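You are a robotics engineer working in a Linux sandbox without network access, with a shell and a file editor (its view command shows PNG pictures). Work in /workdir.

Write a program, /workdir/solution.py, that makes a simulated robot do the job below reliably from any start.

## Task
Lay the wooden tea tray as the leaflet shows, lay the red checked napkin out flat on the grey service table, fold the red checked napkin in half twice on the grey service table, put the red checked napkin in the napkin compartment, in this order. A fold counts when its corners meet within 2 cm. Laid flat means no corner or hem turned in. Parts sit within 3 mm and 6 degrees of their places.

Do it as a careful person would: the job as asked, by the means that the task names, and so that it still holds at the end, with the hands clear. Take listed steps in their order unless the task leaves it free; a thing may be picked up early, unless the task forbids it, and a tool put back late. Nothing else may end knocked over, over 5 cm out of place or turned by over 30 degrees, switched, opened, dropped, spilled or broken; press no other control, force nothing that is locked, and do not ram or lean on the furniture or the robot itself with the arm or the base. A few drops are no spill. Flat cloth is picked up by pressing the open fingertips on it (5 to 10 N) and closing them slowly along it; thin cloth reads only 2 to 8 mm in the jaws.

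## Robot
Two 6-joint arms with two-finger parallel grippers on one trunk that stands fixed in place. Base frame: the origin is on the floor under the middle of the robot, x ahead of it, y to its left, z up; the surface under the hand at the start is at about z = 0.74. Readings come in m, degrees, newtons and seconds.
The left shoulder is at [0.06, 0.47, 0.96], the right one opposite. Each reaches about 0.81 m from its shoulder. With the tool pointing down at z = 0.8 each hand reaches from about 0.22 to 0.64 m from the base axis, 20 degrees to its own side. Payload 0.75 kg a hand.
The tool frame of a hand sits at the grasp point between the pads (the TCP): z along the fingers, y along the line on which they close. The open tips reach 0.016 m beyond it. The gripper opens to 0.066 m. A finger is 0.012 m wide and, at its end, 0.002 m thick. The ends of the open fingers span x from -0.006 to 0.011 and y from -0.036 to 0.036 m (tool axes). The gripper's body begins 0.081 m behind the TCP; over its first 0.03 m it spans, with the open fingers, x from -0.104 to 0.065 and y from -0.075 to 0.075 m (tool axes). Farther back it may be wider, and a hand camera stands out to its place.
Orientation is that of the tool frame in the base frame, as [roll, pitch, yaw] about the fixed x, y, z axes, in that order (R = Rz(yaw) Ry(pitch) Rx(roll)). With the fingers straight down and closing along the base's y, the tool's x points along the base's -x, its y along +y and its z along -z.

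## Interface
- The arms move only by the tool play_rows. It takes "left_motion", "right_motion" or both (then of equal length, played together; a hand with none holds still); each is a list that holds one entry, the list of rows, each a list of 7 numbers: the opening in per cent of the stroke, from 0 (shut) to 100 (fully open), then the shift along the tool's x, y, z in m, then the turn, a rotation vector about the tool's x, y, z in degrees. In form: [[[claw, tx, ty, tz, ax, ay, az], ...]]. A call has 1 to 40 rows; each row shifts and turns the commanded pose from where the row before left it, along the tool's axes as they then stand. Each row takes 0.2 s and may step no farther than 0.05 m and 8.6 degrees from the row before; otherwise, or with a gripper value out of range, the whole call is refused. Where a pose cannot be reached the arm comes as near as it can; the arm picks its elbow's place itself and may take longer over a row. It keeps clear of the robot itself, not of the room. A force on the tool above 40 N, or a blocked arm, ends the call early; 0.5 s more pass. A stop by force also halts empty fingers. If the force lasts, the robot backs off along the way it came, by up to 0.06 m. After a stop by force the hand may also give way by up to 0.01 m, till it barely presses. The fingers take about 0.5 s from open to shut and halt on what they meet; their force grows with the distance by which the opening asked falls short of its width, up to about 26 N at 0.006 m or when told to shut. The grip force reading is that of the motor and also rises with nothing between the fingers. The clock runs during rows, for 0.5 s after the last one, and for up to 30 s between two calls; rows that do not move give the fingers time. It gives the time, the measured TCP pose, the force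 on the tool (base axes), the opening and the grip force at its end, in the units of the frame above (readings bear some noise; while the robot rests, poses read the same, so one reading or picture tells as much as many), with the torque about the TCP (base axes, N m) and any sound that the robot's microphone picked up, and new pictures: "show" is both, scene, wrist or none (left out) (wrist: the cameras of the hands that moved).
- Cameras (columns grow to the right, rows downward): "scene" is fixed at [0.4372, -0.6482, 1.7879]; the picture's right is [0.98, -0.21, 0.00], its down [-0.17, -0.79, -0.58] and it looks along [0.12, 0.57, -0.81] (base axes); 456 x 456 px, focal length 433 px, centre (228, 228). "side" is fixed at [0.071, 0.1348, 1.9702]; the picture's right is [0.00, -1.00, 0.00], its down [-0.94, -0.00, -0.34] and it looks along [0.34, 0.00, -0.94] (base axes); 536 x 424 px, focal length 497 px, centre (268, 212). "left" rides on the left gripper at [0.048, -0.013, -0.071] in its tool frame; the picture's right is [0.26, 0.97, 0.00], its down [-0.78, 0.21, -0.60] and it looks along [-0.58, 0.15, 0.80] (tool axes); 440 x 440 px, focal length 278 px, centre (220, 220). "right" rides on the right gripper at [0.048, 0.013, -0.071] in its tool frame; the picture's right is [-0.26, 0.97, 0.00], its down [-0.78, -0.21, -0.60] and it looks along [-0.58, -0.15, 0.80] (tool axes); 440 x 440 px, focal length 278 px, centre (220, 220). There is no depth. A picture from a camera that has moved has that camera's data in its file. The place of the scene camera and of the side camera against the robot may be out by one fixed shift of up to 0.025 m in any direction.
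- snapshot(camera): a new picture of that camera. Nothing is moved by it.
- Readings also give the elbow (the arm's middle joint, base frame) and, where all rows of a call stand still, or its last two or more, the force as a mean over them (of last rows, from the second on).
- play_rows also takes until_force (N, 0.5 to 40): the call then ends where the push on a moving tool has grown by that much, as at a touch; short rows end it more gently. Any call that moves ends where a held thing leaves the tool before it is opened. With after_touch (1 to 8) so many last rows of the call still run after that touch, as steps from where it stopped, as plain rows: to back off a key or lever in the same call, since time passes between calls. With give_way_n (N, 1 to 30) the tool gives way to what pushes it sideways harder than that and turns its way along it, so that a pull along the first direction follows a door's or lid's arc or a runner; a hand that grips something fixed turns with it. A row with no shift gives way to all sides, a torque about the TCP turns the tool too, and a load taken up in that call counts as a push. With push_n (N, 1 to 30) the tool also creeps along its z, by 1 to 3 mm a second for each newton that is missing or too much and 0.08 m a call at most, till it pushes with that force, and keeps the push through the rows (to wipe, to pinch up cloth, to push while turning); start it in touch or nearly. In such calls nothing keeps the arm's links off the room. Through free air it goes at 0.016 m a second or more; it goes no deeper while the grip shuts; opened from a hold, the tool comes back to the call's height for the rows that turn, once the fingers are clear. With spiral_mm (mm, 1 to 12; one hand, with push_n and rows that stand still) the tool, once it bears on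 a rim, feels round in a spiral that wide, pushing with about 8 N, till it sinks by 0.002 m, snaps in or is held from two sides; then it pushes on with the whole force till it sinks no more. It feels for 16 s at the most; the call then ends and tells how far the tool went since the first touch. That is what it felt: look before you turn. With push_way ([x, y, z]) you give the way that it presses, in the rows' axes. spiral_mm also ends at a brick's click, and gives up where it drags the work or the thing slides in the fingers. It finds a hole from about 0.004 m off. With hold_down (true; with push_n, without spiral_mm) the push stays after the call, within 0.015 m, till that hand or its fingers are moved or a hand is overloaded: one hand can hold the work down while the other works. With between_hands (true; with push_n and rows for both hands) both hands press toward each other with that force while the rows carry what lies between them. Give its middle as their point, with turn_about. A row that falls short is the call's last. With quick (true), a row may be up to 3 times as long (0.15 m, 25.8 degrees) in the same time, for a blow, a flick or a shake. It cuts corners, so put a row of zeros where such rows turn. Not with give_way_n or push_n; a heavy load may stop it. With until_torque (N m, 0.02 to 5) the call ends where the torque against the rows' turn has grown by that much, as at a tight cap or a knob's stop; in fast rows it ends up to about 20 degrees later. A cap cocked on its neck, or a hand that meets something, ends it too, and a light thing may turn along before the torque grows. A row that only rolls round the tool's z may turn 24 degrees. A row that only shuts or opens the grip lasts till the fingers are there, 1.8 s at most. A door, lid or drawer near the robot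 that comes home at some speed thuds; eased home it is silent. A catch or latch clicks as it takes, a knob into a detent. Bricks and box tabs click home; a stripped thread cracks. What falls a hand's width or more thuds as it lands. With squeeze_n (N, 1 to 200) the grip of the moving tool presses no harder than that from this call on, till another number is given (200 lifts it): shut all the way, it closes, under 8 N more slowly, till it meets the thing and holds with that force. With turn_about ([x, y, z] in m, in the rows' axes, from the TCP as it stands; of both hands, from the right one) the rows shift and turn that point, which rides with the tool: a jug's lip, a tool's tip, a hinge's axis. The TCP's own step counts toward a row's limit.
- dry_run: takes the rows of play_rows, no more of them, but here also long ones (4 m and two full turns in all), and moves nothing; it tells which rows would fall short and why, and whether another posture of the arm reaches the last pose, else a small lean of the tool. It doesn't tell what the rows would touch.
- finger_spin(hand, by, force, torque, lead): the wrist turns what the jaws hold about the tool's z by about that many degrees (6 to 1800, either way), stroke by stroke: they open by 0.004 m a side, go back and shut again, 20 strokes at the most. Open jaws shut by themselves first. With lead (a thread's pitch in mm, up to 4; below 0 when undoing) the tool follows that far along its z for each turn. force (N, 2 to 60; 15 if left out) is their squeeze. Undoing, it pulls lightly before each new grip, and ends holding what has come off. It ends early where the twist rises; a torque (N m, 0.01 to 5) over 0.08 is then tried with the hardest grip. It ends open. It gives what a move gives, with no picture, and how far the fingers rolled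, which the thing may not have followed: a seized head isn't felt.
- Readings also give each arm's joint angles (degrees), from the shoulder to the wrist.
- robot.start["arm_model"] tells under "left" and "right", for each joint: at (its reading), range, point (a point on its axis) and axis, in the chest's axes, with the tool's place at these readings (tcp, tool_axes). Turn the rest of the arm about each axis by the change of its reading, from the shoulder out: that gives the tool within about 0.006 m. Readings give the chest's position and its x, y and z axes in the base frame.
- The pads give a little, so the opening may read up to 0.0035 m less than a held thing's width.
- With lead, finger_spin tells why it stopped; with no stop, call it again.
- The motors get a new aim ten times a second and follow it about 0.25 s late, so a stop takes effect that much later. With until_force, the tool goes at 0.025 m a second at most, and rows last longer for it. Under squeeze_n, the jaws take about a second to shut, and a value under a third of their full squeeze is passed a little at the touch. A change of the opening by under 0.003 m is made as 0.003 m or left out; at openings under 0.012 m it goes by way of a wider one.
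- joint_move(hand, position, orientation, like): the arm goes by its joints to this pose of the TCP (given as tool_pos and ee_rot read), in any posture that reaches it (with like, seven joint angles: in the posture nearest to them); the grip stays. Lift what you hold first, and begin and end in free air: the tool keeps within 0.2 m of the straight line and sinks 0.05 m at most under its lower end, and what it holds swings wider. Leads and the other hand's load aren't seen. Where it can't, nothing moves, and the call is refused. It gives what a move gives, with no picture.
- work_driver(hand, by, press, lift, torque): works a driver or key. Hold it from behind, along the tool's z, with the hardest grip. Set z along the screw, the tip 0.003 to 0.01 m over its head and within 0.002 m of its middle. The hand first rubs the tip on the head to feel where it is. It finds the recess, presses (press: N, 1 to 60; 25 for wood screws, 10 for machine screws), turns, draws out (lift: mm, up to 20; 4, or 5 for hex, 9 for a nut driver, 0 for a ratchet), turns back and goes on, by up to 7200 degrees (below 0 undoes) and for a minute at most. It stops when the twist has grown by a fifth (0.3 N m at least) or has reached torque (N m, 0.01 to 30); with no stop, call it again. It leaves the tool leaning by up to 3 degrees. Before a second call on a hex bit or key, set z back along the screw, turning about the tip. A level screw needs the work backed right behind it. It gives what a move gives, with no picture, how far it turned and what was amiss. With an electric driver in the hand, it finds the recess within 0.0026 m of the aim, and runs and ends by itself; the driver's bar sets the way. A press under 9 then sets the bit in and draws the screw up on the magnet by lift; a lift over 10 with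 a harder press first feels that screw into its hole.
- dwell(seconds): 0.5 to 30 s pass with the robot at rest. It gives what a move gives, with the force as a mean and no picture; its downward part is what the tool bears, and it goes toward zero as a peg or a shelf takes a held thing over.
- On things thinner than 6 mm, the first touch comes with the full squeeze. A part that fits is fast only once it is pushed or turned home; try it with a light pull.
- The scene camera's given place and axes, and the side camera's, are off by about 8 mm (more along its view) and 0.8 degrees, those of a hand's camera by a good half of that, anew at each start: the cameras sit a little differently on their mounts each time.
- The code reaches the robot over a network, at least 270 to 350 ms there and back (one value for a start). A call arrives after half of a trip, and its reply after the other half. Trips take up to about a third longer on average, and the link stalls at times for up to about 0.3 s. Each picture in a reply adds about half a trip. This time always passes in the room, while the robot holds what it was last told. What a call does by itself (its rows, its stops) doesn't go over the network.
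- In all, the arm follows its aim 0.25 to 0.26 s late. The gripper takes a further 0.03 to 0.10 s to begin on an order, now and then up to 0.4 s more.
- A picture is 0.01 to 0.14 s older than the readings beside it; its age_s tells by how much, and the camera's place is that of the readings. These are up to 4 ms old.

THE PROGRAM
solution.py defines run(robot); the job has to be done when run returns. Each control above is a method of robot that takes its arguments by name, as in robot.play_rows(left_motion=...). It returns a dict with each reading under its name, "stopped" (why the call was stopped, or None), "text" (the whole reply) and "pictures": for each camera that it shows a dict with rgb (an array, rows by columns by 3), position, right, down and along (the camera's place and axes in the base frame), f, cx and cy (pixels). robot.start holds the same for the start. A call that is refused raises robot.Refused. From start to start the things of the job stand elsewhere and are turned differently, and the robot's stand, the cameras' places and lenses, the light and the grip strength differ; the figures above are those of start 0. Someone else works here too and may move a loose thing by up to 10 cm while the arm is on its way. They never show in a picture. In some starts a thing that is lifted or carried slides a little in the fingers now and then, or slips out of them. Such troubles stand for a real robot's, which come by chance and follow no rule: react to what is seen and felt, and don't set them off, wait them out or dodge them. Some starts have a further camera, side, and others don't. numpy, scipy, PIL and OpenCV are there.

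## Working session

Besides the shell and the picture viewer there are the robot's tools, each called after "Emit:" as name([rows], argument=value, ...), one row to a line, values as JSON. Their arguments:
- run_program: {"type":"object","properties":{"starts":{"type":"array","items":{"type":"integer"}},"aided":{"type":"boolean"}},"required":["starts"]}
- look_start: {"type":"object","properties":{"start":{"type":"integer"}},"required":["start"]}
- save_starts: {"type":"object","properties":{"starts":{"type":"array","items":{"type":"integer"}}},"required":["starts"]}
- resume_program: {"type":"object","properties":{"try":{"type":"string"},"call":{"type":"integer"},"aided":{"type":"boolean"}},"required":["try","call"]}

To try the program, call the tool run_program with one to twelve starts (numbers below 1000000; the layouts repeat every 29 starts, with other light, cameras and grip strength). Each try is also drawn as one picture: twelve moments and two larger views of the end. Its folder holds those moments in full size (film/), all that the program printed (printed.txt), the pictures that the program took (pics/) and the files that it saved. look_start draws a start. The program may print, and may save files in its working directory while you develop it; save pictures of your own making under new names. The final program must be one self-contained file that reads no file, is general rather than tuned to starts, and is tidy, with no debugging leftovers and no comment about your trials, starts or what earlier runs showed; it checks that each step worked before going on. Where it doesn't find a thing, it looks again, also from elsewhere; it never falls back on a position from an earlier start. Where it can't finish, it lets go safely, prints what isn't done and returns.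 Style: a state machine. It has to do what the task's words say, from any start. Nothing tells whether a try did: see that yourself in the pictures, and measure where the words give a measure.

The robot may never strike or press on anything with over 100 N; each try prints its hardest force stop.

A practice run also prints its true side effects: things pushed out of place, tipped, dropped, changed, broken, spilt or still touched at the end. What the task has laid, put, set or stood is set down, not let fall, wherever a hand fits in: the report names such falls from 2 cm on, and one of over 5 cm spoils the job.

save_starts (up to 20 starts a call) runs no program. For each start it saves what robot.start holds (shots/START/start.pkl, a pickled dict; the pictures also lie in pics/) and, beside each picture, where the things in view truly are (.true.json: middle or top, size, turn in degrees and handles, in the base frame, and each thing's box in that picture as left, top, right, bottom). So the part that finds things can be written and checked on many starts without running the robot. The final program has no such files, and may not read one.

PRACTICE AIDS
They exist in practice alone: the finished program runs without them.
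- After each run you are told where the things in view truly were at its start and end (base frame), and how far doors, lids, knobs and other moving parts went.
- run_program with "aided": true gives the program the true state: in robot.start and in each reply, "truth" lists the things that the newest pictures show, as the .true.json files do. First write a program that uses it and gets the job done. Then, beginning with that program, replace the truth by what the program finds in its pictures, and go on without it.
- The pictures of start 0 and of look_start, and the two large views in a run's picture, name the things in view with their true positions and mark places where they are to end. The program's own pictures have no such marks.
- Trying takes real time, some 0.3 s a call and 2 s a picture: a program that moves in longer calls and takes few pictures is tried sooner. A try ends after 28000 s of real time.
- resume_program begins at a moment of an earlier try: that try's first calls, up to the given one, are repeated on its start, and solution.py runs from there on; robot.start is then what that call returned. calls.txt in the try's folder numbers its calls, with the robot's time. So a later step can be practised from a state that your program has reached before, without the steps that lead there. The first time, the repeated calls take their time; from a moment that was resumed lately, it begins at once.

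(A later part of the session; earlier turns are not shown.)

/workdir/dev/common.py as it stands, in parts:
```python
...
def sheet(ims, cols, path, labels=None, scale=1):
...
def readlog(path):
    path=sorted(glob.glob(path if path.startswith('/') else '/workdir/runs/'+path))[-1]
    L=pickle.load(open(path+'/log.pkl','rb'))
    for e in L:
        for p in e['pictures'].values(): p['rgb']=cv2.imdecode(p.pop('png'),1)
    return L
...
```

```bash
cd /workdir/dev; cat src/j_tea.py src/i_handling.py
```

```text
# ---------------------------------------------------------------- moving the tea things

SEARCH_SPOTS = ((0.34, 0.32), (0.6, 0.34), (0.42, 0.5), (0.62, 0.48), (0.36, 0.08))


class Waiter:
    """Finds, carries and sets down the tea things, and keeps track of where they stand."""

    def __init__(self, survey):
        self.rig, self.survey, self.room = survey.rig, survey, Room(survey.marks[0], {})
        self.laid, self.marks = [], {}

    def look_from(self, hand, pose):
        self.rig.travel(hand, pose, opening=FULL_OPENING, rest=1, show=True)
        return self.rig.views[hand]

    def look_at(self, hand, target, distance, roll=0):
        return self.look_from(hand, best_viewpoint(self.rig[hand], self.room, target, distance, roll))

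    def spot(self, hand, part, near, span, **options):
        """Seeks a part in the hand's latest picture; sure finds on the table also serve the calibration."""
        view = self.rig.views[hand]
        certainty, fit = spot_part(view, part, near, span, **options)
        if certainty > 1.3 and fit.pose.p[1] > self.room.tray.p[1] + TRAY_HALF[1] and span < 0.05:
            if part not in self.marks or norm(level(self.survey.marks[self.marks[part]].p - fit.pose.p)) > 0.012:
                self.marks[part] = self.survey.new_mark(fit.pose)
            self.survey.note(hand, view, fit, self.marks[part])
        return certainty, fit.pose

    def note_parts(self, hand, near, span):
        """Notes the loose parts that the hand's latest picture shows on the table; gives those that it found."""
        found = {}
        for part in PARTS:
            if part not in self.laid:
                certainty, pose = self.spot(hand, part, at_height(near, TABLE_Z), span, rises=(-0.009, 0.0, 0.009))
                if certainty > 1.08 and all(norm(level(pose.p - self.place_of(other).p)) > 0.04 for other in self.laid):
                    found[part] = Pose(pose.p, self.room.parts.get(part, pose).R)
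        self.room.parts.update(found)
        return found

    def search(self, wanted):
        """Looks over the table from one place after another until these parts are found; gives those that are not."""
        missing = set(wanted)
        spots = [("left", spot) for spot in SEARCH_SPOTS] + [("right", self.room.tray([0.05, 0.05, 0]))]
        for roll, (hand, spot) in product((0, 90), spots):
            if missing:
                self.rig.park(OTHER[hand])
                self.look_at(hand, at_height(spot, TABLE_Z + 0.03), 0.33, roll)
                missing -= set(self.note_parts(hand, spot, 0.22))
        for part in missing:
            self.room.parts.pop(part, None)
        return missing

    def locate(self, hand, part):
        """Looks at a part from close above, the pot from as many sides as it takes to be sure of its handle."""
        sightings = []
        for roll in (0, 60, -60, 120):
            last = self.room.parts[part]
            view = self.look_at(hand, last([0, 0, part.height]), 0.21, roll)
            if part in PARTS and norm(level(last.p - self.place_of(part).p)) > 0.02:
                self.note_parts(hand, last.p, 0.2)
            certainty, pose = self.spot(hand, part, self.room.parts[part].p, 0.03)
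            if certainty > 1.0:
                sightings = [seen for seen in sightings if norm(seen[1].p - pose.p) < 0.006] + [(view, pose)]
                pose, lead = turn_pot(sightings) if part.grip_aside else (pose, np.inf)
                self.room.parts[part] = pose
                if lead > 5:
                    return pose
        raise Trouble(f"the {part.name} is not where it was")

    def reach_for(self, hand, part, goal, keep_turn):
        """Brings the open hand close over a part that still stands there; gives its pose and the grips for it."""
        for _ in range(3):
            source = self.locate(hand, part)
            beside = self.room.without(part, *([FILLED_POT] if part is LID else []), *([POT] if part is INFUSER else []))
            cost, take, put = plan_grip(hand, part, source, goal, beside, keep_turn)
            if cost > 25:
                raise Trouble(f"the {hand} hand can't take the {part.name} there")
            self.look_from(hand, Pose(source([0, 0, part.height]) - take.R @ (TIP + [0, 0, 0.04]), take.R))
            certainty, pose = self.spot(hand, part, source.p, 0.007, rises=(-0.002, 0.002))
            print('   near',part.name,'%.2f'%certainty,np.round((pose.p-source.p)*1000,1),'cost %.1f'%cost)  # DEV
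            if certainty > (0.7 if take.R[2, 2] > -0.9 else 1.0) and norm(pose.p - source.p) < 0.008:
                return Pose(pose.p, source.R), take.shifted(pose.p - source.p), put
        raise Trouble(f"the {part.name} doesn't stay where it is")

    def take(self, hand, part, source, take):
        """Grips a part and lifts it a little; gives its pose in the tool frame."""
        rig, arm = self.rig, self.rig[hand]
        above = source.p[2] + part.height + 0.008 - take(TIP)[2]
        rig.go(hand, take.raised(above + 0.012), take.raised(above + 0.004), opening=part.opening, step=0.015, rest=1)
        rig.settle({hand: take.raised(above)}, 0.0015, 2)
        stopped = rig.go(hand, take, step=0.008, rest=1)
        if not stopped:
            rig.settle({hand: take}, 0.0015, 1)
        print('   take',np.round((arm.pose(TIP)-take(TIP))*1000,1),stopped)  # DEV
        self.marks.pop(part, None)
        if stopped or norm((arm.pose(TIP) - take(TIP)) * [1, 1, 0.5 if part is POT else 1]) > 0.0055:
            raise Trouble(f"the hand doesn't get down round the {part.name}")
        rig.grip([hand], min(part.width + 0.005, part.opening), 2)
        rig.grip([hand], 0.0, 1)
        held = arm.pose.inverse() @ source
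        held.p[1] = take.inverse()(source.p)[1]
        self.room.parts[part] = source
        self.carry(hand, part, held, [take.raised(0.008), take.raised(0.018)], 0.01)
        return self.in_hand(hand, part, held, 0.006)

    def carry(self, hand, part, held, route, step):
        """Follows a route with a part in the hand, and makes sure that it is still there."""
        arm = self.rig[hand]
        stopped = self.rig.go(hand, *route, step=step, rest=1, show=True)
        if stopped or abs(arm.opening - part.width) > 0.007:
            self.room.parts[part] = upright(Pose(at_height((arm.pose @ held).p, TABLE_Z), (arm.pose @ held).R))
            raise Trouble(f"the {part.name} is not in the hand ({stopped})")

    def in_hand(self, hand, part, held, span):
        """The held part's pose in the tool frame, as the latest picture shows it. A finger hides the pot's mouth."""
        view, tool = self.rig.views[hand], self.rig[hand].pose
        expected = tool @ held
        if part.grip_aside:
            print('   held w%.1f'%(self.rig[hand].opening*1000))  # DEV
            return held
        for rises in ((-0.004, 0.0), (-0.02, -0.016, -0.012, -0.008)):
            fit = fit_part(view, part, Pose(spot_part(view, part, expected.p, span, rises)[1].pose.p, expected.R), 2.0)
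            if fit.support > 0.7:
                break
        pose = fit.pose if fit.support > 0.7 else expected
        print('   held w%.1f'%(self.rig[hand].opening*1000),'%.2f %.2f'%(fit.support,fit.seen),np.round((fit.pose.p-expected.p)*1000,1),np.round(turn_vector(pose.R@expected.R.T),1))  # DEV
        return tool.inverse() @ pose

    def line_up(self, hand, part, put):
        """Brings a held part in line close over its place, coming down all the while, unless it touches down early."""
        arm = self.rig[hand]
        for height in (0.008, 0.005, 0.003, 0.002, 0.001, 0.0005, 0.0, 0.0):
            self.rig.go(hand, put.raised(part.entry + height), step=0.012, rest=1)
            print('   low',np.round((arm.pose(TIP)-put(TIP))*1000,1))  # DEV
            if arm.force[2] > 13 or (height < 0.0025 and norm(level(arm.pose(TIP) - put(TIP))) < 0.0007):
                return

    def let_go(self, hand, part):
        arm = self.rig[hand]
        self.rig.grip([hand], min(part.width + 0.016, FULL_OPENING), 1)
        self.rig.go(hand, arm.pose.raised(part.height - part.grip_height + 0.02), step=0.012)

    def move(self, hand, part, goal, precise):
        """Takes a part from where it stands to a goal; if precise, in line to a millimetre and turned as the goal."""
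        rig, keep_turn = self.rig, precise and bool(part.grip_aside)
        rig.robot.tag=f'{hand} {part.name.split()[-1]} reach'  # DEV
        source, take, put = self.reach_for(hand, part, goal, keep_turn)
        goal = goal if keep_turn else Pose(goal.p, put.R @ take.R.T @ source.R)
        rig.robot.tag=f'{hand} {part.name.split()[-1]} take'  # DEV
        held = self.take(hand, part, source, take)
        rig.robot.tag=f'{hand} {part.name.split()[-1]} carry'  # DEV
        if norm(level(goal.p - source.p)) > 0.02:
            self.carry(hand, part, held, low_route(hand, part, held, rig[hand].pose, put, self.room.without(part)), 0.025)
            held = self.in_hand(hand, part, held, 0.004)
        rig.robot.tag=f'{hand} {part.name.split()[-1]} set'  # DEV
        put = goal @ held.inverse()
        rig.robot.note(held=(held.p,held.R),goal=(goal.p,goal.R))  # DEV
        if precise:
            self.line_up(hand, part, put)
        if precise and part is INFUSER:
            rig.go(hand, put.raised(self.room.parts[POT].p[2] + POT.height + 0.004 - put(TIP)[2]), step=0.006, rest=1)
        elif not precise:
            rig.go(hand, put.raised(-0.001), step=0.006, rest=1)
        print('   set',np.round((rig[hand].pose(TIP)-put(TIP))*1000,1),rig[hand].force)  # DEV
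        self.room.parts[part] = goal
        self.let_go(hand, part)

    def nudge(self, point, way, stroke):
        """Pushes with one finger of the right hand, by closing the jaws, until its end has come along a way to a point."""
        rig, width = self.rig, 0.02
        options = [facing(bearing(way) + side, lean) for lean in (0, 12, -12) for side in (90, -90)]
        pose = min((Pose(point + width / 2 * way - axes @ TIP, axes) for axes in options),
                   key=lambda tried: awkwardness("right", tried, width, Room(self.room.tray, {})) + 100 * tried.R[2, 2])
        rig.travel("right", pose.raised(0.03), opening=width + 2 * stroke + 0.008)
        rig.go("right", pose.raised(0.012), pose.raised(0.003), step=0.008, rest=1)
        rig.settle({"right": pose}, 0.0008, 3)
        rig.grip(["right"], width, 2)
        print('   nudge',np.round((rig['right'].pose(TIP)-pose(TIP))*1000,1),np.round(way,2),rig['right'].opening)  # DEV
        rig.grip(["right"], width + 0.01, 1)
        rig.go("right", pose.raised(0.03), step=0.012)

    def nudge_pot(self, part):
        """Turns the pot by its handle or shifts it by its collar, whichever is farther off."""
        pose, goal = self.room.parts[part], self.place_of(part)
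        twist, shift = turn_vector(goal.R @ pose.R.T)[2], level(goal.p - pose.p)
        self.rig.robot.tag='nudge'  # DEV
        if abs(twist) / 6 > norm(shift) / 0.003:
            turned, way = Pose(pose.p, goal.R), np.sign(twist) * goal.R[:, 1]
            self.nudge(turned([0.057, 0, 0.052]) - 0.005 * way, way, min(0.001 * abs(twist), 0.018))
        else:
            stroke, way = min(norm(shift), 0.012), unit(shift)
            self.nudge(pose.p + (stroke - POT.rings[2][0] - 0.001) * way + 0.0762 * UP, way, stroke)

    def hand_over(self, part):
        """Sets a part where both hands reach it, and looks at it there."""
        middle = np.array([max(self.room.tray.p[0] - 0.08, 0.32), 0.01, TABLE_Z + 0.001])
        spots = [middle + [dx, dy, 0] for dx, dy in ((0, 0), (0.05, 0), (-0.03, 0.03), (0.04, 0.05))]
        spot = min(spots, key=lambda point: self.room.without(part).rise(point[None], np.array([0.09])))
        self.move("left", part, Pose(spot), precise=False)
        self.look_at("left", spot + part.height * UP, 0.17)
        self.spot("left", part, spot, 0.015)

    def place_of(self, part):
        """The infuser and the lid go where the pot stands."""
        pot = self.room.parts.get(FILLED_POT) or self.room.parts.get(POT)
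        if part in (INFUSER, LID) and POT in self.laid:
            return pot.shifted(part.place - POT.place)
        return self.room.tray @ Pose(part.place, spin(HANDLE_BEARING))

    def follow_tray(self, view):
        """Takes over the tray's pose if a picture plainly shows it elsewhere; tells whether that is far off."""
        known = self.room.tray
        fit = fit_tray(view, known, (6, 4, 3, 2))
        if fit.support < 0.45:
            view = self.look_at("right", known([0.03, 0, 0.01]), 0.33)
            guesses = [known, spot_tray(view, known.p, 0.25, bearing(known.R[:, 0]) + np.arange(-40, 41, 4))]
            fit = max((fit_tray(view, guess) for guess in guesses), key=lambda tried: tried.support)
        mats = np.array([LARGE_MAT, SMALL_MAT])
        print('  tray %.2f'%fit.support,np.round((fit.pose(mats)-known(mats))*1000,1).tolist())  # DEV
        if fit.support > 0.5 and np.abs(fit.pose(mats) - known(mats))[:, :2].max() > 0.0015:
            self.room.tray = upright(Pose(at_height(fit.pose.p, TABLE_Z), fit.pose.R))
            for part in set(self.laid) & set(self.room.parts):
                self.room.parts[part] = self.room.tray @ known.inverse() @ self.room.parts[part]
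        return norm(self.room.tray(mats) - known(mats)) > 0.01

    def is_seated(self, part):
        """Looks, from more sides if in doubt, whether the infuser or the lid sits level in the pot's mouth."""
        self.rig.robot.tag=f'check {part.name.split()[-1]}'  # DEV
        goal = self.place_of(part)
        for roll in (0, 70, -70):
            view = self.look_at("right", goal([0, 0, part.height]), 0.14 if part is LID else 0.18, roll)
            if part is LID:
                fit = fit_outline(view, lambda _: circles(LID), goal, [0.003] * 3 + [4, 4, 0], (4, 3, 2, 2))
                sure, offset = fit.support > 0.7, (fit.pose.p - goal.p) * [1, 1, 2]
            else:
                certainty, pot = spot_part(view, FILLED_POT, self.room.parts[POT].p, 0.02, (0.0,))
                fit = fit_outline(view, lambda _: ring(*FILLED_POT.rings[0]), pot.pose, [0.003, 0.003, 0.006, 0, 0, 0], (3, 2, 2))
                sure, offset = certainty > 1 and fit.support > 0.9, fit.pose.p - pot.pose.p - 0.001 * UP
            print('  check',part.name,sure,'%.2f'%fit.support,np.round(offset*1000,1))  # DEV
            if sure and norm(offset) < 0.0045:
                return True
        return False

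    def miss_of(self, part):
        """Looks at a part on the tray; gives how far it is from its place, as a share of what is allowed."""
        self.rig.robot.tag=f'check {part.name.split()[-1]}'  # DEV
        for roll in (0, 0, 70, -70):
            view = self.look_at("right", self.place_of(part)([0, 0, part.height]), 0.18, roll)
            if self.follow_tray(view):
                continue
            goal, top = self.place_of(part), part.rings[0][1] * UP
            certainty, fit = spot_part(view, part, goal.p, 0.02, (0.0,))
            foot = view.on_plane(view.project(fit.pose.p + top), (goal.p + top)[2]) - top
            pose = turn_pot([(view, Pose(foot, goal.R))], 30)[0] if part.grip_aside else Pose(foot, goal.R)
            twist = turn_vector(pose.R @ goal.R.T)[2]
            print('  check',part.name,'%.2f'%certainty,np.round((foot-goal.p)[:2]*1000,1),'rise %.1f twist %.1f'%((fit.pose.p[2]-goal.p[2])*1000,twist))  # DEV
            if certainty > 0.9:
                self.room.parts[part] = pose
                return max(norm(foot - goal.p) / 0.003, abs(twist) / 6)
        return np.inf


# ---------------------------------------------------------------- planning grips and ways

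HAND_BALLS = np.array([[0, y, -0.095, 0.024] for y in (-0.052, -0.026, 0, 0.026, 0.052)]
                      + [[-0.045, 0, -0.105, 0.025], [-0.078, 0, -0.1, 0.03], [0.048, 0, -0.078, 0.022],
                         [0, 0, -0.135, 0.035], [0, 0, -0.17, 0.03], [0, 0, -0.2, 0.035]])
FINGER_BALLS = np.array([[0.003, 0.003, 0.008, 0.008], [0, 0.008, -0.012, 0.014], [-0.002, 0.013, -0.04, 0.022]])
PLATFORM_FRONT, PLATFORM_TOP = 0.178, 0.83
CARRY_HEIGHT = 0.036


def hand_balls(pose, opening):
    """Centres and radii of balls that cover a hand."""
    finger = FINGER_BALLS + [0, opening / 2, 0, 0]
    balls = np.concatenate([HAND_BALLS, finger, finger * [1, -1, 1, 1]])
    return pose(balls[:, :3]), balls[:, 3]


def part_balls(part, pose):
    """Centres and radii of balls that reach as low and as wide as a part."""
    along, radii = np.array(part.bulk).T
    return pose(np.stack([along, 0 * along, radii], 1)), radii


@dataclass
class Room:
    """What the hands have to keep clear of: the tray, and the parts that stand about."""
    tray: Pose
    parts: dict

    def without(self, *parts):
        return Room(self.tray, {part: pose for part, pose in self.parts.items() if part not in parts})

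    def rise(self, centres, radii, margin=0.012, extra=0.0):
        """How far balls have to be lifted to clear these, the robot's platform and the leaflet behind the tray."""
        local, reach = self.tray.inverse()(centres), radii + margin
        tops = [(centres[:, 0] - radii < PLATFORM_FRONT + margin / 2) * PLATFORM_TOP,
                (np.max(np.abs(local[:, :2]) - TRAY_HALF, 1) < reach) * (TABLE_Z + TRAY_HEIGHT),
                (centres[:, 1] < 0.12) * (TABLE_Z + 2.3 * (local[:, 0] + 0.65 * radii - TRAY_HALF[0] - 0.005))]
        for part, pose in self.parts.items():
            for centre, radius in zip(*part_balls(part, pose)):
                tops.append((np.linalg.norm((centres - centre)[:, :2], axis=1) < reach + radius) * (pose.p[2] + part.height))
        tops = np.max(tops, 0)
        return float(np.max((tops + reach + extra - centres[:, 2]) * (tops > TABLE_Z), initial=0.0))


def awkwardness(hand, pose, opening, room):
    """A cost for having the hand at a pose; infinite where it can't be there."""
    if not within_reach(hand, pose):
        return np.inf
    joints, (centres, radii) = joints_of(hand, pose), hand_balls(pose, opening)
    outward = np.max(np.abs(centres[:, 1]) + radii) - max(0.6, abs(pose.p[1]) + 0.03)
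    return (abs(joints[5]) / 90 + abs(joints[3]) / 30 + max(45 - joints[2], 0) / 10 + 100 * max(outward, 0)
            + 400 * room.rise(centres, radii, 0.008))


def best_viewpoint(arm, room, target, distance, roll=0):
    """A tool pose, near the given roll, from which the hand's camera looks down steeply on a point."""
    def cost(option):
        pose = aimed_at(arm, target, distance, *option)
        slant = np.degrees(np.arccos(unit((pose @ arm.mount).p - target)[2]))
        return (max(slant - 24, 0) / 5 + abs(option[0]) / 50 + abs(option[1] - roll) / 40
                + awkwardness(arm.hand, pose, FULL_OPENING, room))

    return aimed_at(arm, target, distance, *min(product(range(-20, 65, 5), range(-150, 151, 30)), key=cost))


def grip_pose(part, foot, forward, lean, side):
    """The tool's pose on a part. The pot is held by its wall, with one finger reaching down through its mouth."""
    axes = facing(forward, lean)
    if not part.grip_aside:
        return Pose(foot + part.grip_height * UP - axes @ TIP, axes)
    axes = turn(side * WALL_GRIP_TILT * heading(forward)) @ axes
    mouth = foot + part.rings[0][1] * UP + side * part.grip_aside * heading(forward + 90)
    return Pose(mouth - axes @ (TIP - [0.001, 0, part.rings[0][1] - part.grip_height]), axes)


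def plan_grip(hand, part, source, goal, room, keep_turn):
    """The tool's poses for taking a part at one pose and setting it down, upright, at another."""
    def costs(foot, lean, side, forwards, lift):
        poses = [grip_pose(part, foot, forward, lean, side) for forward in forwards]
        return poses, np.array([awkwardness(hand, pose, part.opening, room) if within_reach(hand, pose.raised(lift))
                                else np.inf for pose in poses])

    best, forwards = (np.inf, None, None), np.arange(-180, 180, 10)
    handle = bearing(source.R[:, 0])
    for lean, side in product(sorted(range(-20, 46, 5), key=abs), (1, -1) if part.grip_aside else (1,)):
        if abs(lean) / 6 > best[0]:
            break
        takes, taking = costs(source.p, lean, side, forwards, 0.055)
        puts, putting = costs(goal.p, lean, side, forwards + keep_turn * (bearing(goal.R[:, 0]) - handle), 0.06)
        if part.grip_aside:
            taking += np.maximum(np.abs(wrap(forwards - handle, 180)) - 48, 0)
        last = np.arange(len(forwards)) if keep_turn else np.full(len(forwards), np.argmin(putting))
        total = abs(lean) / 6 + taking + putting[last]
        first = np.argmin(total)
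        if total[first] < best[0]:
            best = total[first], takes[first], puts[last[first]]
    return best


def low_route(hand, part, held, start, end, room):
    """Poses that carry a part upright from start to end, round the other things and no higher than need be."""
    turning = wrap(bearing(end.R[:, 1]) - bearing(start.R[:, 1]))
    natural = joints_of(hand, end)[[0, 5]] - joints_of(hand, start)[[0, 5]]
    turning += 360 * np.round((natural[0] - natural[1] - turning) / 360)
    first, last, shares = (start @ held).p, (end @ held).p, np.linspace(0, 1, 25)
    across, best = unit(np.cross(UP, last - first)), (np.inf, None)
    for early, late in product((0, 0.06, -0.06, 0.12, -0.12, 0.2, -0.2), repeat=2):
        bow = 3 * shares * (1 - shares) * (early * (1 - shares) + late * shares)
        feet = at_height(first, TABLE_Z) + shares[:, None] * level(last - first) + bow[:, None] * across
        poses = [start.turned(spin(share * turning), first).shifted(foot - first) for share, foot in zip(shares, feet)]
        rises = [max(CARRY_HEIGHT, room.rise(*hand_balls(pose, part.width)),
                     room.rise(*part_balls(part, pose @ held), extra=part.sag)) for pose in poses]
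        gaps = np.linalg.norm(feet[:, None] - feet, axis=-1)
        rises = np.max(ndimage.maximum_filter1d(rises, 3) - 0.9 * gaps, 1)
        route = [pose.raised(rise) for pose, rise in zip(poses, rises)]
        cost = np.trace(gaps, 1) + 8 * rises.max() + 4 * rises.mean()
        if cost < best[0]:
            cost += 0.2 * sum(not within_reach(hand, pose) for pose in route)
            cost += 10 * max(np.abs(feet[1:-1, 1]).max() - 0.55, 0)
            best = min(best, (cost, route), key=lambda option: option[0])
    return thinned(best[1])


def thinned(route):
    """Leaves out the poses of a route that lie on the straight way between their neighbours."""
    kept = [route[0]]
    for pose, following in zip(route[1:], route[2:]):
        aside = norm(np.cross(pose.p - kept[-1].p, unit(following.p - kept[-1].p)))
        if aside > 0.0015 or norm(turn_vector(following.R @ kept[-1].R.T)) > 20:
            kept.append(pose)
    return kept + route[-1:]
```

```bash
cd /workdir/dev; python3 - <<'E'
from common import *
L=readlog('051_start233')
ims=[];lab=[]
for e in L:
    if 'right' in e['pictures'] and 168<=e['n']<=193:
        im=e['pictures']['right']['rgb']; ims.append(np.clip(im*(110/max(im.mean(),40))**.7,0,255).astype(np.uint8)); lab.append(f"{e['n']} {e['tag']}")
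        t=[t for t in e.get('truth',[]) if t['name']=='teapot lid']; print(e['n'],e['tag'],{k:v for k,v in t[0].items() if k not in('box','name')} if t else None)
for e in L:
    if 172<=e['n']<=185: print(e['n'],e['call'],e['right_tool_pos'],e['right_wrist_force'],e['right_grip_width'],e['stopped'],[l for l in e['text'].split('\n') if 'sound' in l or 'heard' in l])
sheet(ims[:12],4,'/workdir/view/a.png',lab[:12])
E
grep -n "LID\b" src/h_parts.py | head; sed -n 1,60p src/h_parts.py
```

```text
173 right lid take {'centre': [0.356, 0.004, 0.771], 'size': [0.058, 0.058, 0.03], 'yaw': 123.0, 'tilt': 2, 'foot_top_z': [0.755, 0.787]}
174 right lid carry {'centre': [0.534, -0.341, 0.862], 'size': [0.058, 0.058, 0.03], 'yaw': 83.0, 'tilt': 1, 'foot_top_z': [0.847, 0.878]}
185 check lid {'centre': [0.541, -0.341, 0.833], 'size': [0.058, 0.058, 0.03], 'yaw': 82.0, 'tilt': 9, 'foot_top_z': [0.813, 0.854]}
186 check lid {'centre': [0.541, -0.341, 0.833], 'size': [0.058, 0.058, 0.03], 'yaw': 82.0, 'tilt': 9, 'foot_top_z': [0.813, 0.854]}
187 check lid {'centre': [0.541, -0.341, 0.833], 'size': [0.058, 0.058, 0.03], 'yaw': 82.0, 'tilt': 9, 'foot_top_z': [0.813, 0.854]}
188 right lid reach {'centre': [0.541, -0.341, 0.833], 'size': [0.058, 0.058, 0.03], 'yaw': 82.0, 'tilt': 9, 'foot_top_z': [0.813, 0.854]}
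189 right lid reach {'centre': [0.541, -0.341, 0.833], 'size': [0.058, 0.058, 0.03], 'yaw': 82.0, 'tilt': 9, 'foot_top_z': [0.813, 0.854]}
190 right lid reach {'centre': [0.541, -0.341, 0.833], 'size': [0.058, 0.058, 0.03], 'yaw': 82.0, 'tilt': 9, 'foot_top_z': [0.813, 0.854]}
191 right lid reach {'centre': [0.541, -0.341, 0.833], 'size': [0.058, 0.058, 0.03], 'yaw': 82.0, 'tilt': 9, 'foot_top_z': [0.813, 0.854]}
192 right lid reach {'centre': [0.541, -0.341, 0.833], 'size': [0.058, 0.058, 0.03], 'yaw': 82.0, 'tilt': 9, 'foot_top_z': [0.813, 0.854]}
193 right lid reach {'centre': [0.541, -0.341, 0.833], 'size': [0.058, 0.058, 0.03], 'yaw': 82.0, 'tilt': 9, 'foot_top_z': [0.813, 0.854]}
172 play_rows [0.3568, 0.0217, 0.7748] [-3.1, -5.9, 1.4] 0.0144 None []
173 play_rows [0.356, 0.0165, 0.7899] [0.4, 0.2, -3.1] 0.0144 None []
174 play_rows [0.5401, -0.3372, 0.8852] [-5.4, -1.3, -0.6] 0.014 None []
175 play_rows [0.5467, -0.3356, 0.8667] [1.5, -0.3, 0.8] 0.014 None []
176 play_rows [0.5466, -0.336, 0.8667] [4.3, 1.2, -1.6] 0.014 None []
177 play_rows [0.5462, -0.3362, 0.8654] [6.1, 1.4, -0.8] 0.014 None []
178 play_rows [0.5469, -0.3359, 0.8633] [0.8, 0.3, 0.8] 0.014 None []
179 play_rows [0.5455, -0.337, 0.8618] [0.2, -0.6, 0.6] 0.014 None []
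180 play_rows [0.5451, -0.337, 0.8613] [-3.4, -1.4, -0.7] 0.014 None []
181 play_rows [0.5483, -0.3372, 0.8608] [-2.9, -0.2, 0.0] 0.014 None []
182 play_rows [0.5459, -0.336, 0.8607] [6.3, 1.7, -1.3] 0.014 None []
183 play_rows [0.5444, -0.3361, 0.8605] [5.8, 2.2, -0.2] 0.0308 None []
184 play_rows [0.5438, -0.3367, 0.8938] [0.8, -0.5, -2.6] 0.0308 None []
185 play_rows [0.5406, -0.3372, 0.9014] [4.7, 1.4, -1.7] 0.066 None []
27:LID = Part("lid", 0.03, ((0.008, 0.028, 1, LIGHT), (0.029, 0.01, -1, LIGHT)),
31:PARTS = (POT, INFUSER, LID, CUP)


# ---------------------------------------------------------------- the tea things and how they look

@dataclass(frozen=True, eq=False)
class Part:
    """A round tea thing in its own frame: the origin under its middle, the pot's handle along x."""
    name: str
    height: float
    rings: tuple            # its sharp circles, the two plainest first: radius, height, sign and channel
    grip_height: float      # of the finger ends
    width: float            # between the jaws
    opening: float          # of the jaws on their way to it
    place: np.ndarray       # in the tray's frame
    entry: float = 0.003    # how high over its place it has to be in line
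    sag: float = 0.016      # how much lower it may come to hang if it slides in the jaws
    grip_aside: float = 0.0     # from its axis, along the line on which the jaws close
    bulk: tuple = ((0.0, 0.03),)    # upright cylinders that cover it: place along x, and radius


POT = Part("teapot", 0.08, ((0.0235, 0.0705, 1, LIGHT), (0.0305, 0.08, 1, LIGHT), (0.0332, 0.08, -1, LIGHT)),
           0.05, 0.015, 0.036, LARGE_MAT, sag=0.035, grip_aside=0.03,
           bulk=((0.0, 0.041), (0.056, 0.015), (-0.053, 0.012)))
INFUSER = Part("infuser", 0.048, ((0.0191, 0.048, 1, LIGHT), (0.029, 0.048, -1, LIGHT)),
               0.041, 0.056, FULL_OPENING, LARGE_MAT + 0.025 * UP, entry=0.052)
FILLED_POT = replace(POT, name="filled teapot", rings=((0.0191, 0.073, 1, LIGHT),) + POT.rings[1:])
LID = Part("lid", 0.03, ((0.008, 0.028, 1, LIGHT), (0.029, 0.01, -1, LIGHT)),
           0.015, 0.0145, 0.036, LARGE_MAT + 0.066 * UP, entry=0.01)
CUP = Part("cup", 0.062, ((0.0245, 0.062, 1, LIGHT), (0.0245, 0.062, 1, WARM)),
           0.038, 0.056, FULL_OPENING, SMALL_MAT)
PARTS = (POT, INFUSER, LID, CUP)
WALL_GRIP_TILT = 9.0        # how the jaws sit on the pot's shoulder and ledge
HANDLE_BEARING = -90.0      # on the tray; the spout then points at the small mat
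HANDLE = np.array([[0.043, 0, 0.06], [0.058, 0, 0.06], [0.065, 0, 0.048], [0.064, 0, 0.028], [0.058, 0, 0.017]])
SPOUT_TIP = np.array([-0.0605, 0.0, 0.07])


def circles(part):
    outlines = [ring(*circle) for circle in part.rings]
    return sum(outlines[1:], outlines[0])


def clear_of_body(points, eye):
    """Which points of the pot its body doesn't hide from an eye, both in the pot's frame."""
    rays = points + np.linspace(0, 0.1, 21)[:, None, None] * unit(eye - points)
    return ~np.any((np.linalg.norm(rays[..., :2], axis=-1) < 0.042) & (rays[..., 2] < 0.076), 0)


def handle_outline(pose, view):
    """The silhouette of the pot's handle."""
    eye, sides = pose.inverse()(view.camera.p), []
    for start, end in zip(HANDLE, HANDLE[1:]):
        aside = unit(np.cross(end - start, eye - start))
        sides += [segment(start + 0.005 * side, end + 0.005 * side, side, 1, count=6) for side in (aside, -aside)]
    outline = sum(sides[1:], sides[0])
    sights = unit(outline.points + 0.002 * outline.across - eye)
    middles = outline.points - 0.005 * outline.across - eye
    on_itself = np.linalg.norm(np.cross(sights[:, None], middles), axis=-1).min(1) < 0.0058
    return outline[~on_itself & clear_of_body(outline.points, eye)]
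```

View /workdir/view/a.png

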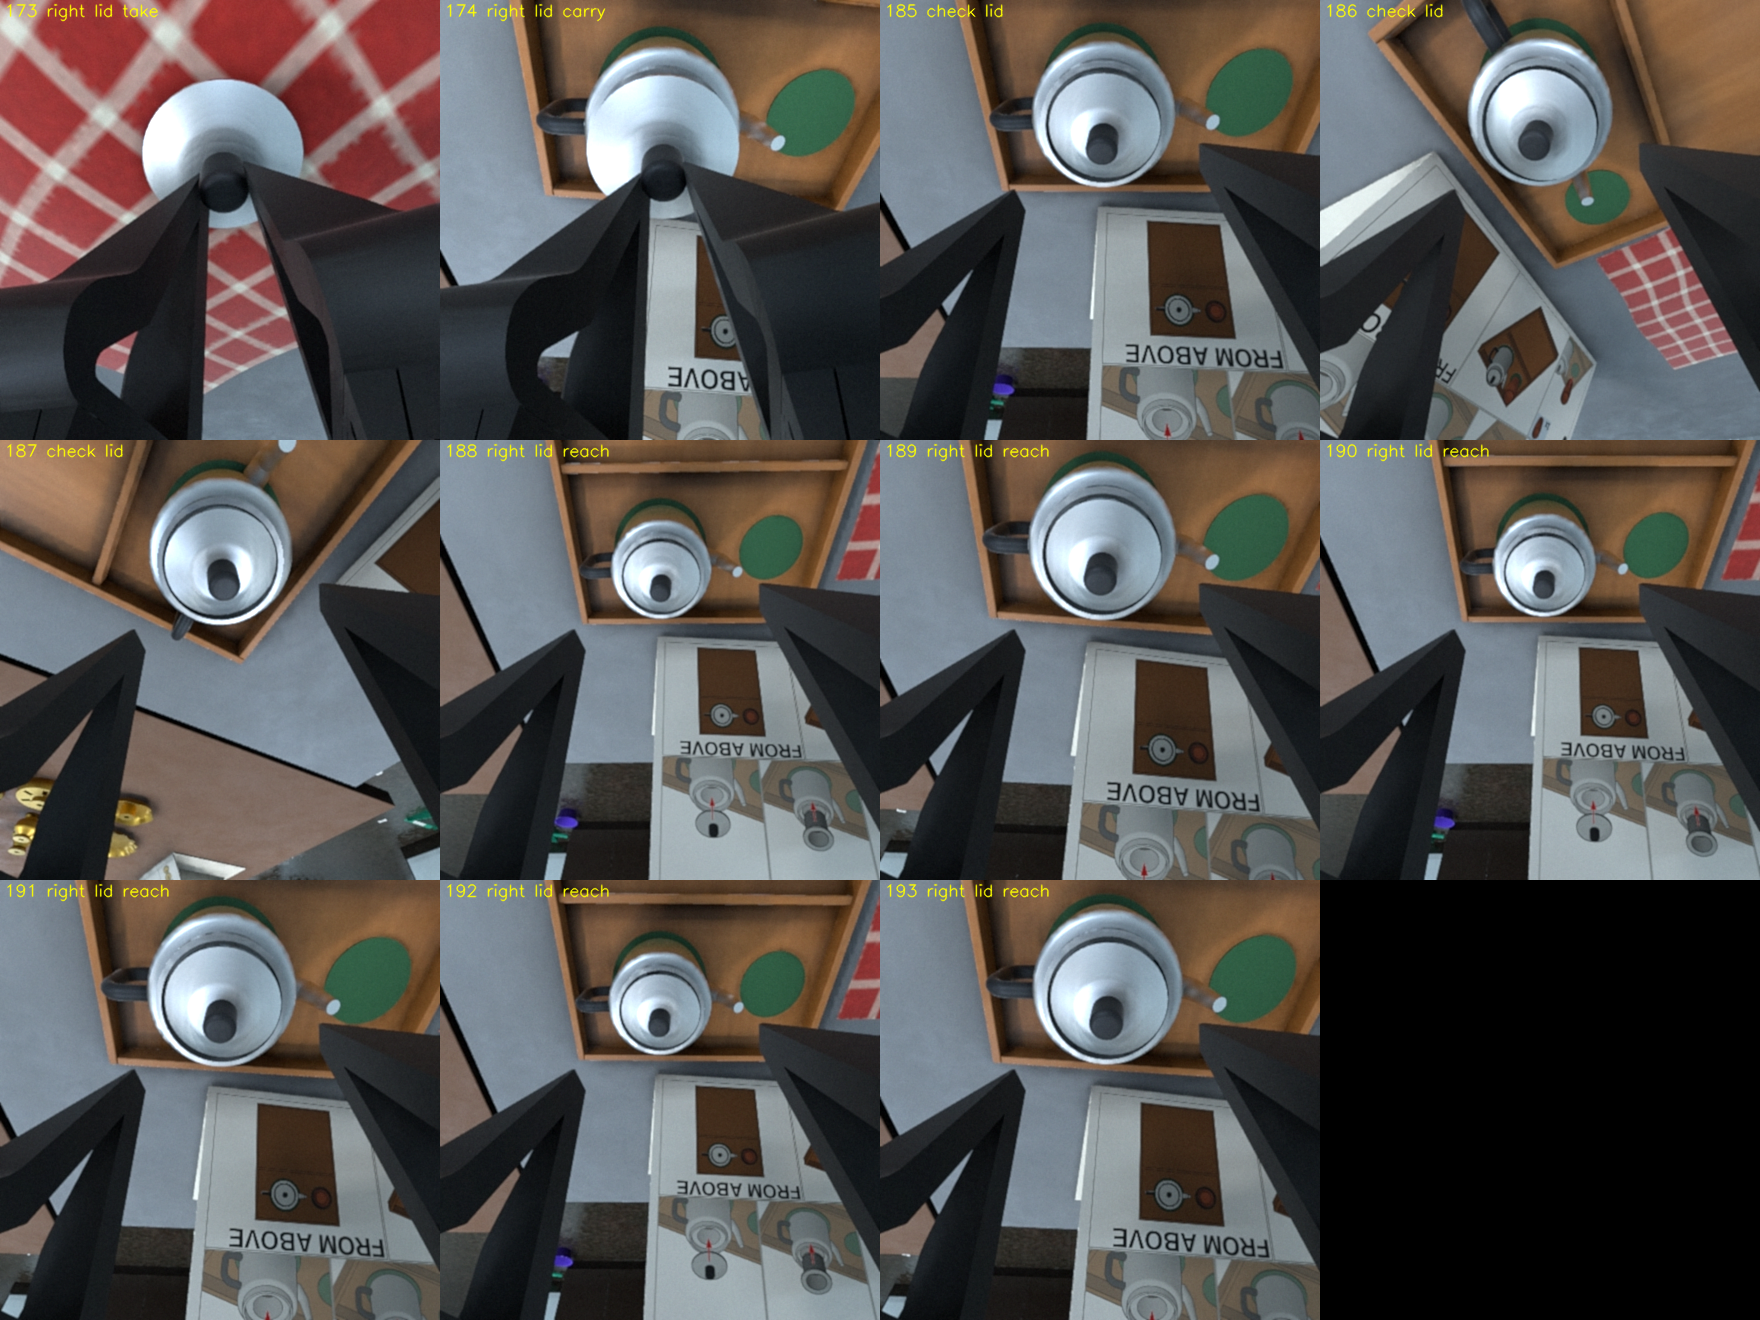

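```bash
cd /workdir/dev; cat t_w3.py; python3 t_w3.py 028 029 030 031 032 033 034 035 036 037 038 041 045 047 048 049 050 051 > /tmp/w3.txt 2>&1; wc -l /tmp/w3.txt; python3 - <<'E'
import re
R=[]
for l in open('/tmp/w3.txt'):
    m=re.match(r'(\S+) (\d) R (.*) L (.*) M *(\d+)',l)
    if not m: continue
    r=[tuple(map(int,x)) for x in re.findall(r'(\d+)/ ?(\d+)',m[3])]; le=[tuple(map(int,x)) for x in re.findall(r'(\d+)/ ?(\d+)',m[4])]
    th=lambda p:p[0]+.36*p[1]
    r0=r[0] if r[0][1]>1 else r[1]; l0=le[0] if le[0][1]>1 else le[1]
    R.append((th(r0),th(l0),int(m[5]),m[1],m[2],l.strip()))
print(len(R))
for x in sorted(R,key=lambda x:-x[1])[:22]: print('L %.0f R %.0f'%(x[1],x[0]),x[5])
print()
for x in sorted(R,key=lambda x:-x[0])[:10]: print('L %.0f R %.0f'%(x[1],x[0]),x[5])
import numpy as np
for lo,hi in ((0,28),(28,31),(31,33),(33,35),(35,37),(37,40),(40,45),(45,60),(60,200)):
    S=[x[2] for x in R if lo<=x[0]<hi and x[4]=='1']; print(lo,hi,len(S),sum(s>=20 for s in S),sum(s>=25 for s in S))
E
```

```text
import sys,glob,re
from t_all import *
R=[]
for run in sys.argv[1:]:
    for d in sorted(glob.glob(f'/workdir/runs/{run}_start*')):
        try: r=row(d)
        except Exception: continue
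        if 'table' not in r: continue
        L=pickle.load(open(d+'/log.pkl','rb')); es=[e for e in L if e['tag'] in('fold_again','bite') and e['call']=='play_rows']
        sh=[e for e in es if 'right_motion' in e['kw'] and e['kw']['right_motion'][0][-1][0]==0]
        g=[e for e in sh if 'push_n' in e['kw'] and len(e['kw']['right_motion'][0])>5]
        if not g: continue
        cut=[re.search(r'row (\d+): the arm would meet the (\w+)',e['text']) for e in es]; cut=[c.group(1)+c.group(2)[0] for c in cut if c]
        w=lambda e,h:'%2d/%2d'%(round(e[h+'_grip_width']*1e4),e[h+'_finger_force'])
        lift=[e for e in sh if e['n']>g[-1]['n']]
        R.append((g[-1]['right_finger_force']>15,g[-1]['right_grip_width'],d[-12:].replace('_start','/'),len(g),'R',w(g[-1],'right'),w(lift[0],'right'),w(sh[-1],'right'),'L',w(g[-1],'left'),w(sh[-1],'left'),'M%3d'%r['tablem'],'a',f(r['table'][[0,3,2,1],0]),'st%2d'%r['strip'],*cut))
for x in sorted(R): print(*x[2:])
137 /tmp/w3.txt
137
L 107 R 45 051/237 2 R 43/ 6 43/ 6 39/ 5 L 99/21 19/25 M 16 a   1 -10   6   3 st18
L 69 R 31 047/206 1 R 20/31 20/30 20/30 L 65/11 18/31 M 30 a -14  15   3  -5 st14 4r
L 66 R 34 047/207 2 R 31/ 7 31/ 7 25/ 5 L 62/11 15/31 M 34 a  -4   6  14 -17 st19
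L 51 R 29 045/206 1 R 18/30 18/30 18/31 L 40/30 37/31 M 41 a -17  -1  16   2 st14
L 50 R 68 038/206 2 R 63/13 63/13 22/31 L 47/ 8 18/30 M 45 a -29  -2  15  16 st17 4r
L 50 R 96 051/243 1 R 84/32 84/33 29/15 L 48/ 5 17/32 M 49 a  -8   3   6  -1 st16
L 46 R 42 /035/37 1 R 38/11 35/10 35/10 L 45/ 3 16/32 M  8 a   3  -4   3  -1 st13 3r
L 42 R 43 038/205 2 R 41/ 6 37/ 5 37/ 5 L 41/ 3 19/22 M 39 a -11  -9  23  -2 st19
L 42 R 38 s/034/8 1 R 30/21 29/20 27/20 L 40/ 5 20/21 M 13 a   5   2  -1  -6 st14 4r
L 41 R 47 /035/38 3 R 46/ 3 17/32 14/32 L 40/ 4 16/32 M204 a  79 -86 -67  73 st15
L 40 R 38 034/134 1 R 36/ 5 33/ 5 33/ 5 L 39/ 4 24/23 M 35 a  -4   2  -3   6 st13 4r
L 40 R 49 034/142 1 R 46/ 7 17/27 17/27 L 38/ 6 32/ 5 M188 a  54 -116  -2  64 st 3 4r
L 39 R 46 035/180 2 R 42/11 38/10 38/10 L 38/ 4 16/31 M 11 a   0  -3   1   2 st14
L 39 R 42 035/202 3 R 30/32 30/32 30/33 L 27/33 30/33 M  8 a   3  -2  -2   0 st13
L 38 R 41 048/224 1 R 39/ 5 39/ 5 39/ 4 L 37/ 4 16/32 M 12 a   3  -2   0  -2 st12
L 38 R 36 045/221 1 R 27/24 27/25 24/24 L 37/ 4 17/24 M 10 a   2  -2   2  -3 st12
L 38 R 34 041/215 1 R 26/21 24/21 24/21 L 36/ 6 22/ 4 M 13 a   3  -8   4   1 st13 4r
L 38 R 48 034/130 1 R 45/ 7 42/ 6 39/ 6 L 36/ 5 18/27 M 12 a   2  -3   2  -2 st10
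L 38 R 45 049/205 2 R 37/23 37/22 33/22 L 37/ 2 19/23 M 26 a -15   1  10   5 st15
L 38 R 46 /034/15 1 R 42/12 38/ 9 38/10 L 35/ 7 35/ 7 M 29 a  -8 -10  19  -1 st16
L 38 R 50 047/204 1 R 46/11 42/10 38/ 9 L 35/ 7 18/32 M 12 a  -2   5   1  -4 st13
L 37 R 35 /035/25 1 R 27/22 24/23 24/22 L 36/ 4 18/23 M  8 a  -1  -0   4  -3 st12

L 30 R 112 050/228 2 R 101/30 101/31 98/29 L 18/32 18/32 M232 a  86 -89 -77  79 st13
L 28 R 96 035/192 1 R 86/27 81/25 26/ 9 L 18/28 18/28 M 22 a  -2   4   1  -3 st10
L 50 R 96 051/243 1 R 84/32 84/33 29/15 L 48/ 5 17/32 M 49 a  -8   3   6  -1 st16
L 50 R 68 038/206 2 R 63/13 63/13 22/31 L 47/ 8 18/30 M 45 a -29  -2  15  16 st17 4r
L 28 R 60 048/210 2 R 59/ 3 59/ 4 24/32 L 16/32 16/32 M 10 a  -4   1   3  -0 st15 2r
L 30 R 56 048/203 2 R 54/ 5 47/ 4 22/32 L 18/33 18/33 M 15 a   7   2  -4  -5 st15
L 31 R 54 034/144 1 R 51/ 8 45/ 5 48/ 7 L 29/ 5 16/32 M 11 a   6  -3   1  -5 st13 4r
L 30 R 54 047/213 1 R 51/ 8 45/ 7 42/ 6 L 18/33 18/32 M  9 a  -3   4   3  -4 st13 4r
L 27 R 54 038/210 1 R 51/ 7 46/ 5 43/ 5 L 24/ 8 19/ 6 M  9 a   1  -2   2  -2 st15 1r
L 30 R 53 041/203 1 R 50/ 8 43/ 5 43/ 5 L 18/33 18/33 M  8 a  -2   4   0  -3 st13
0 28 3 3 3
28 31 3 1 1
31 33 3 3 3
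33 35 11 1 0
35 37 14 2 2
37 40 8 3 2
40 45 17 0 0
45 60 34 3 2
60 200 2 2 1
```

```bash
cd /workdir/dev; grep -E "^\S+ [23] R" /tmp/w3.txt | grep -vE "^0(48|49|50)/"; python3 - <<'E'
from common import *
ims=[];lab=[]
for a in ('051_start243','051_start237','047_start206','045_start206','038_start206','051_start254'):
    L=readlog(a); es=[e for e in L if e['tag']=='fold_again' and 'left' in e['pictures']]
    for e in (es[0],es[-1]):
        im=e['pictures']['left']['rgb']; ims.append(np.clip(im*(110/max(im.mean(),40))**.7,0,255).astype(np.uint8)); lab.append(f"{a} {e['n']}")
sheet(ims,4,'/workdir/view/a.png',lab)
E
```

```text
047/207 2 R 31/ 7 31/ 7 25/ 5 L 62/11 15/31 M 34 a  -4   6  14 -17 st19
035/169 3 R 32/ 5 28/ 5 28/ 4 L 26/ 7 20/ 5 M 22 a  -2  -3   4   2 st18
038/169 2 R 32/ 8 30/ 7 30/ 6 L 24/ 5 17/33 M 15 a  -4  -4   8   0 st12
s/034/9 2 R 32/ 8 32/ 8 32/ 8 L 28/ 4 28/ 4 M 16 a   2  -9  -1   7 st12
038/214 2 R 34/ 9 32/ 9 28/ 8 L 18/31 16/30 M  9 a  -4   3   4  -3 st12 4r
035/171 2 R 37/ 2 22/22 25/22 L 25/ 4 22/ 3 M 18 a   3  -5   0   2 st17 4r
/034/21 2 R 41/ 6 38/ 4 38/ 4 L 24/ 5 22/ 4 M 13 a  -1  -3   8  -5 st16
038/205 2 R 41/ 6 37/ 5 37/ 5 L 41/ 3 19/22 M 39 a -11  -9  23  -2 st19
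035/180 2 R 42/11 38/10 38/10 L 38/ 4 16/31 M 11 a   0  -3   1   2 st14
/035/46 2 R 43/ 9 38/ 7 37/ 7 L 17/32 17/31 M  4 a  -2   2  -2   1 st13 3r
051/237 2 R 43/ 6 43/ 6 39/ 5 L 99/21 19/25 M 16 a   1 -10   6   3 st18
/035/38 3 R 46/ 3 17/32 14/32 L 40/ 4 16/32 M204 a  79 -86 -67  73 st15
038/211 2 R 46/ 2 44/ 2 22/24 L 31/ 4 22/ 2 M 38 a -19  -2  12   9 st12
038/206 2 R 63/13 63/13 22/31 L 47/ 8 18/30 M 45 a -29  -2  15  16 st17 4r
/034/17 2 R 20/33 20/33 20/33 L 22/ 3 17/33 M 17 a   2   8  -4  -6 st12
036/188 2 R 26/29 26/28 22/28 L 19/29 19/29 M 15 a  -3  -5   5   3 st14 3r
035/202 3 R 30/32 30/32 30/33 L 27/33 30/33 M  8 a   3  -2  -2   0 st13
```

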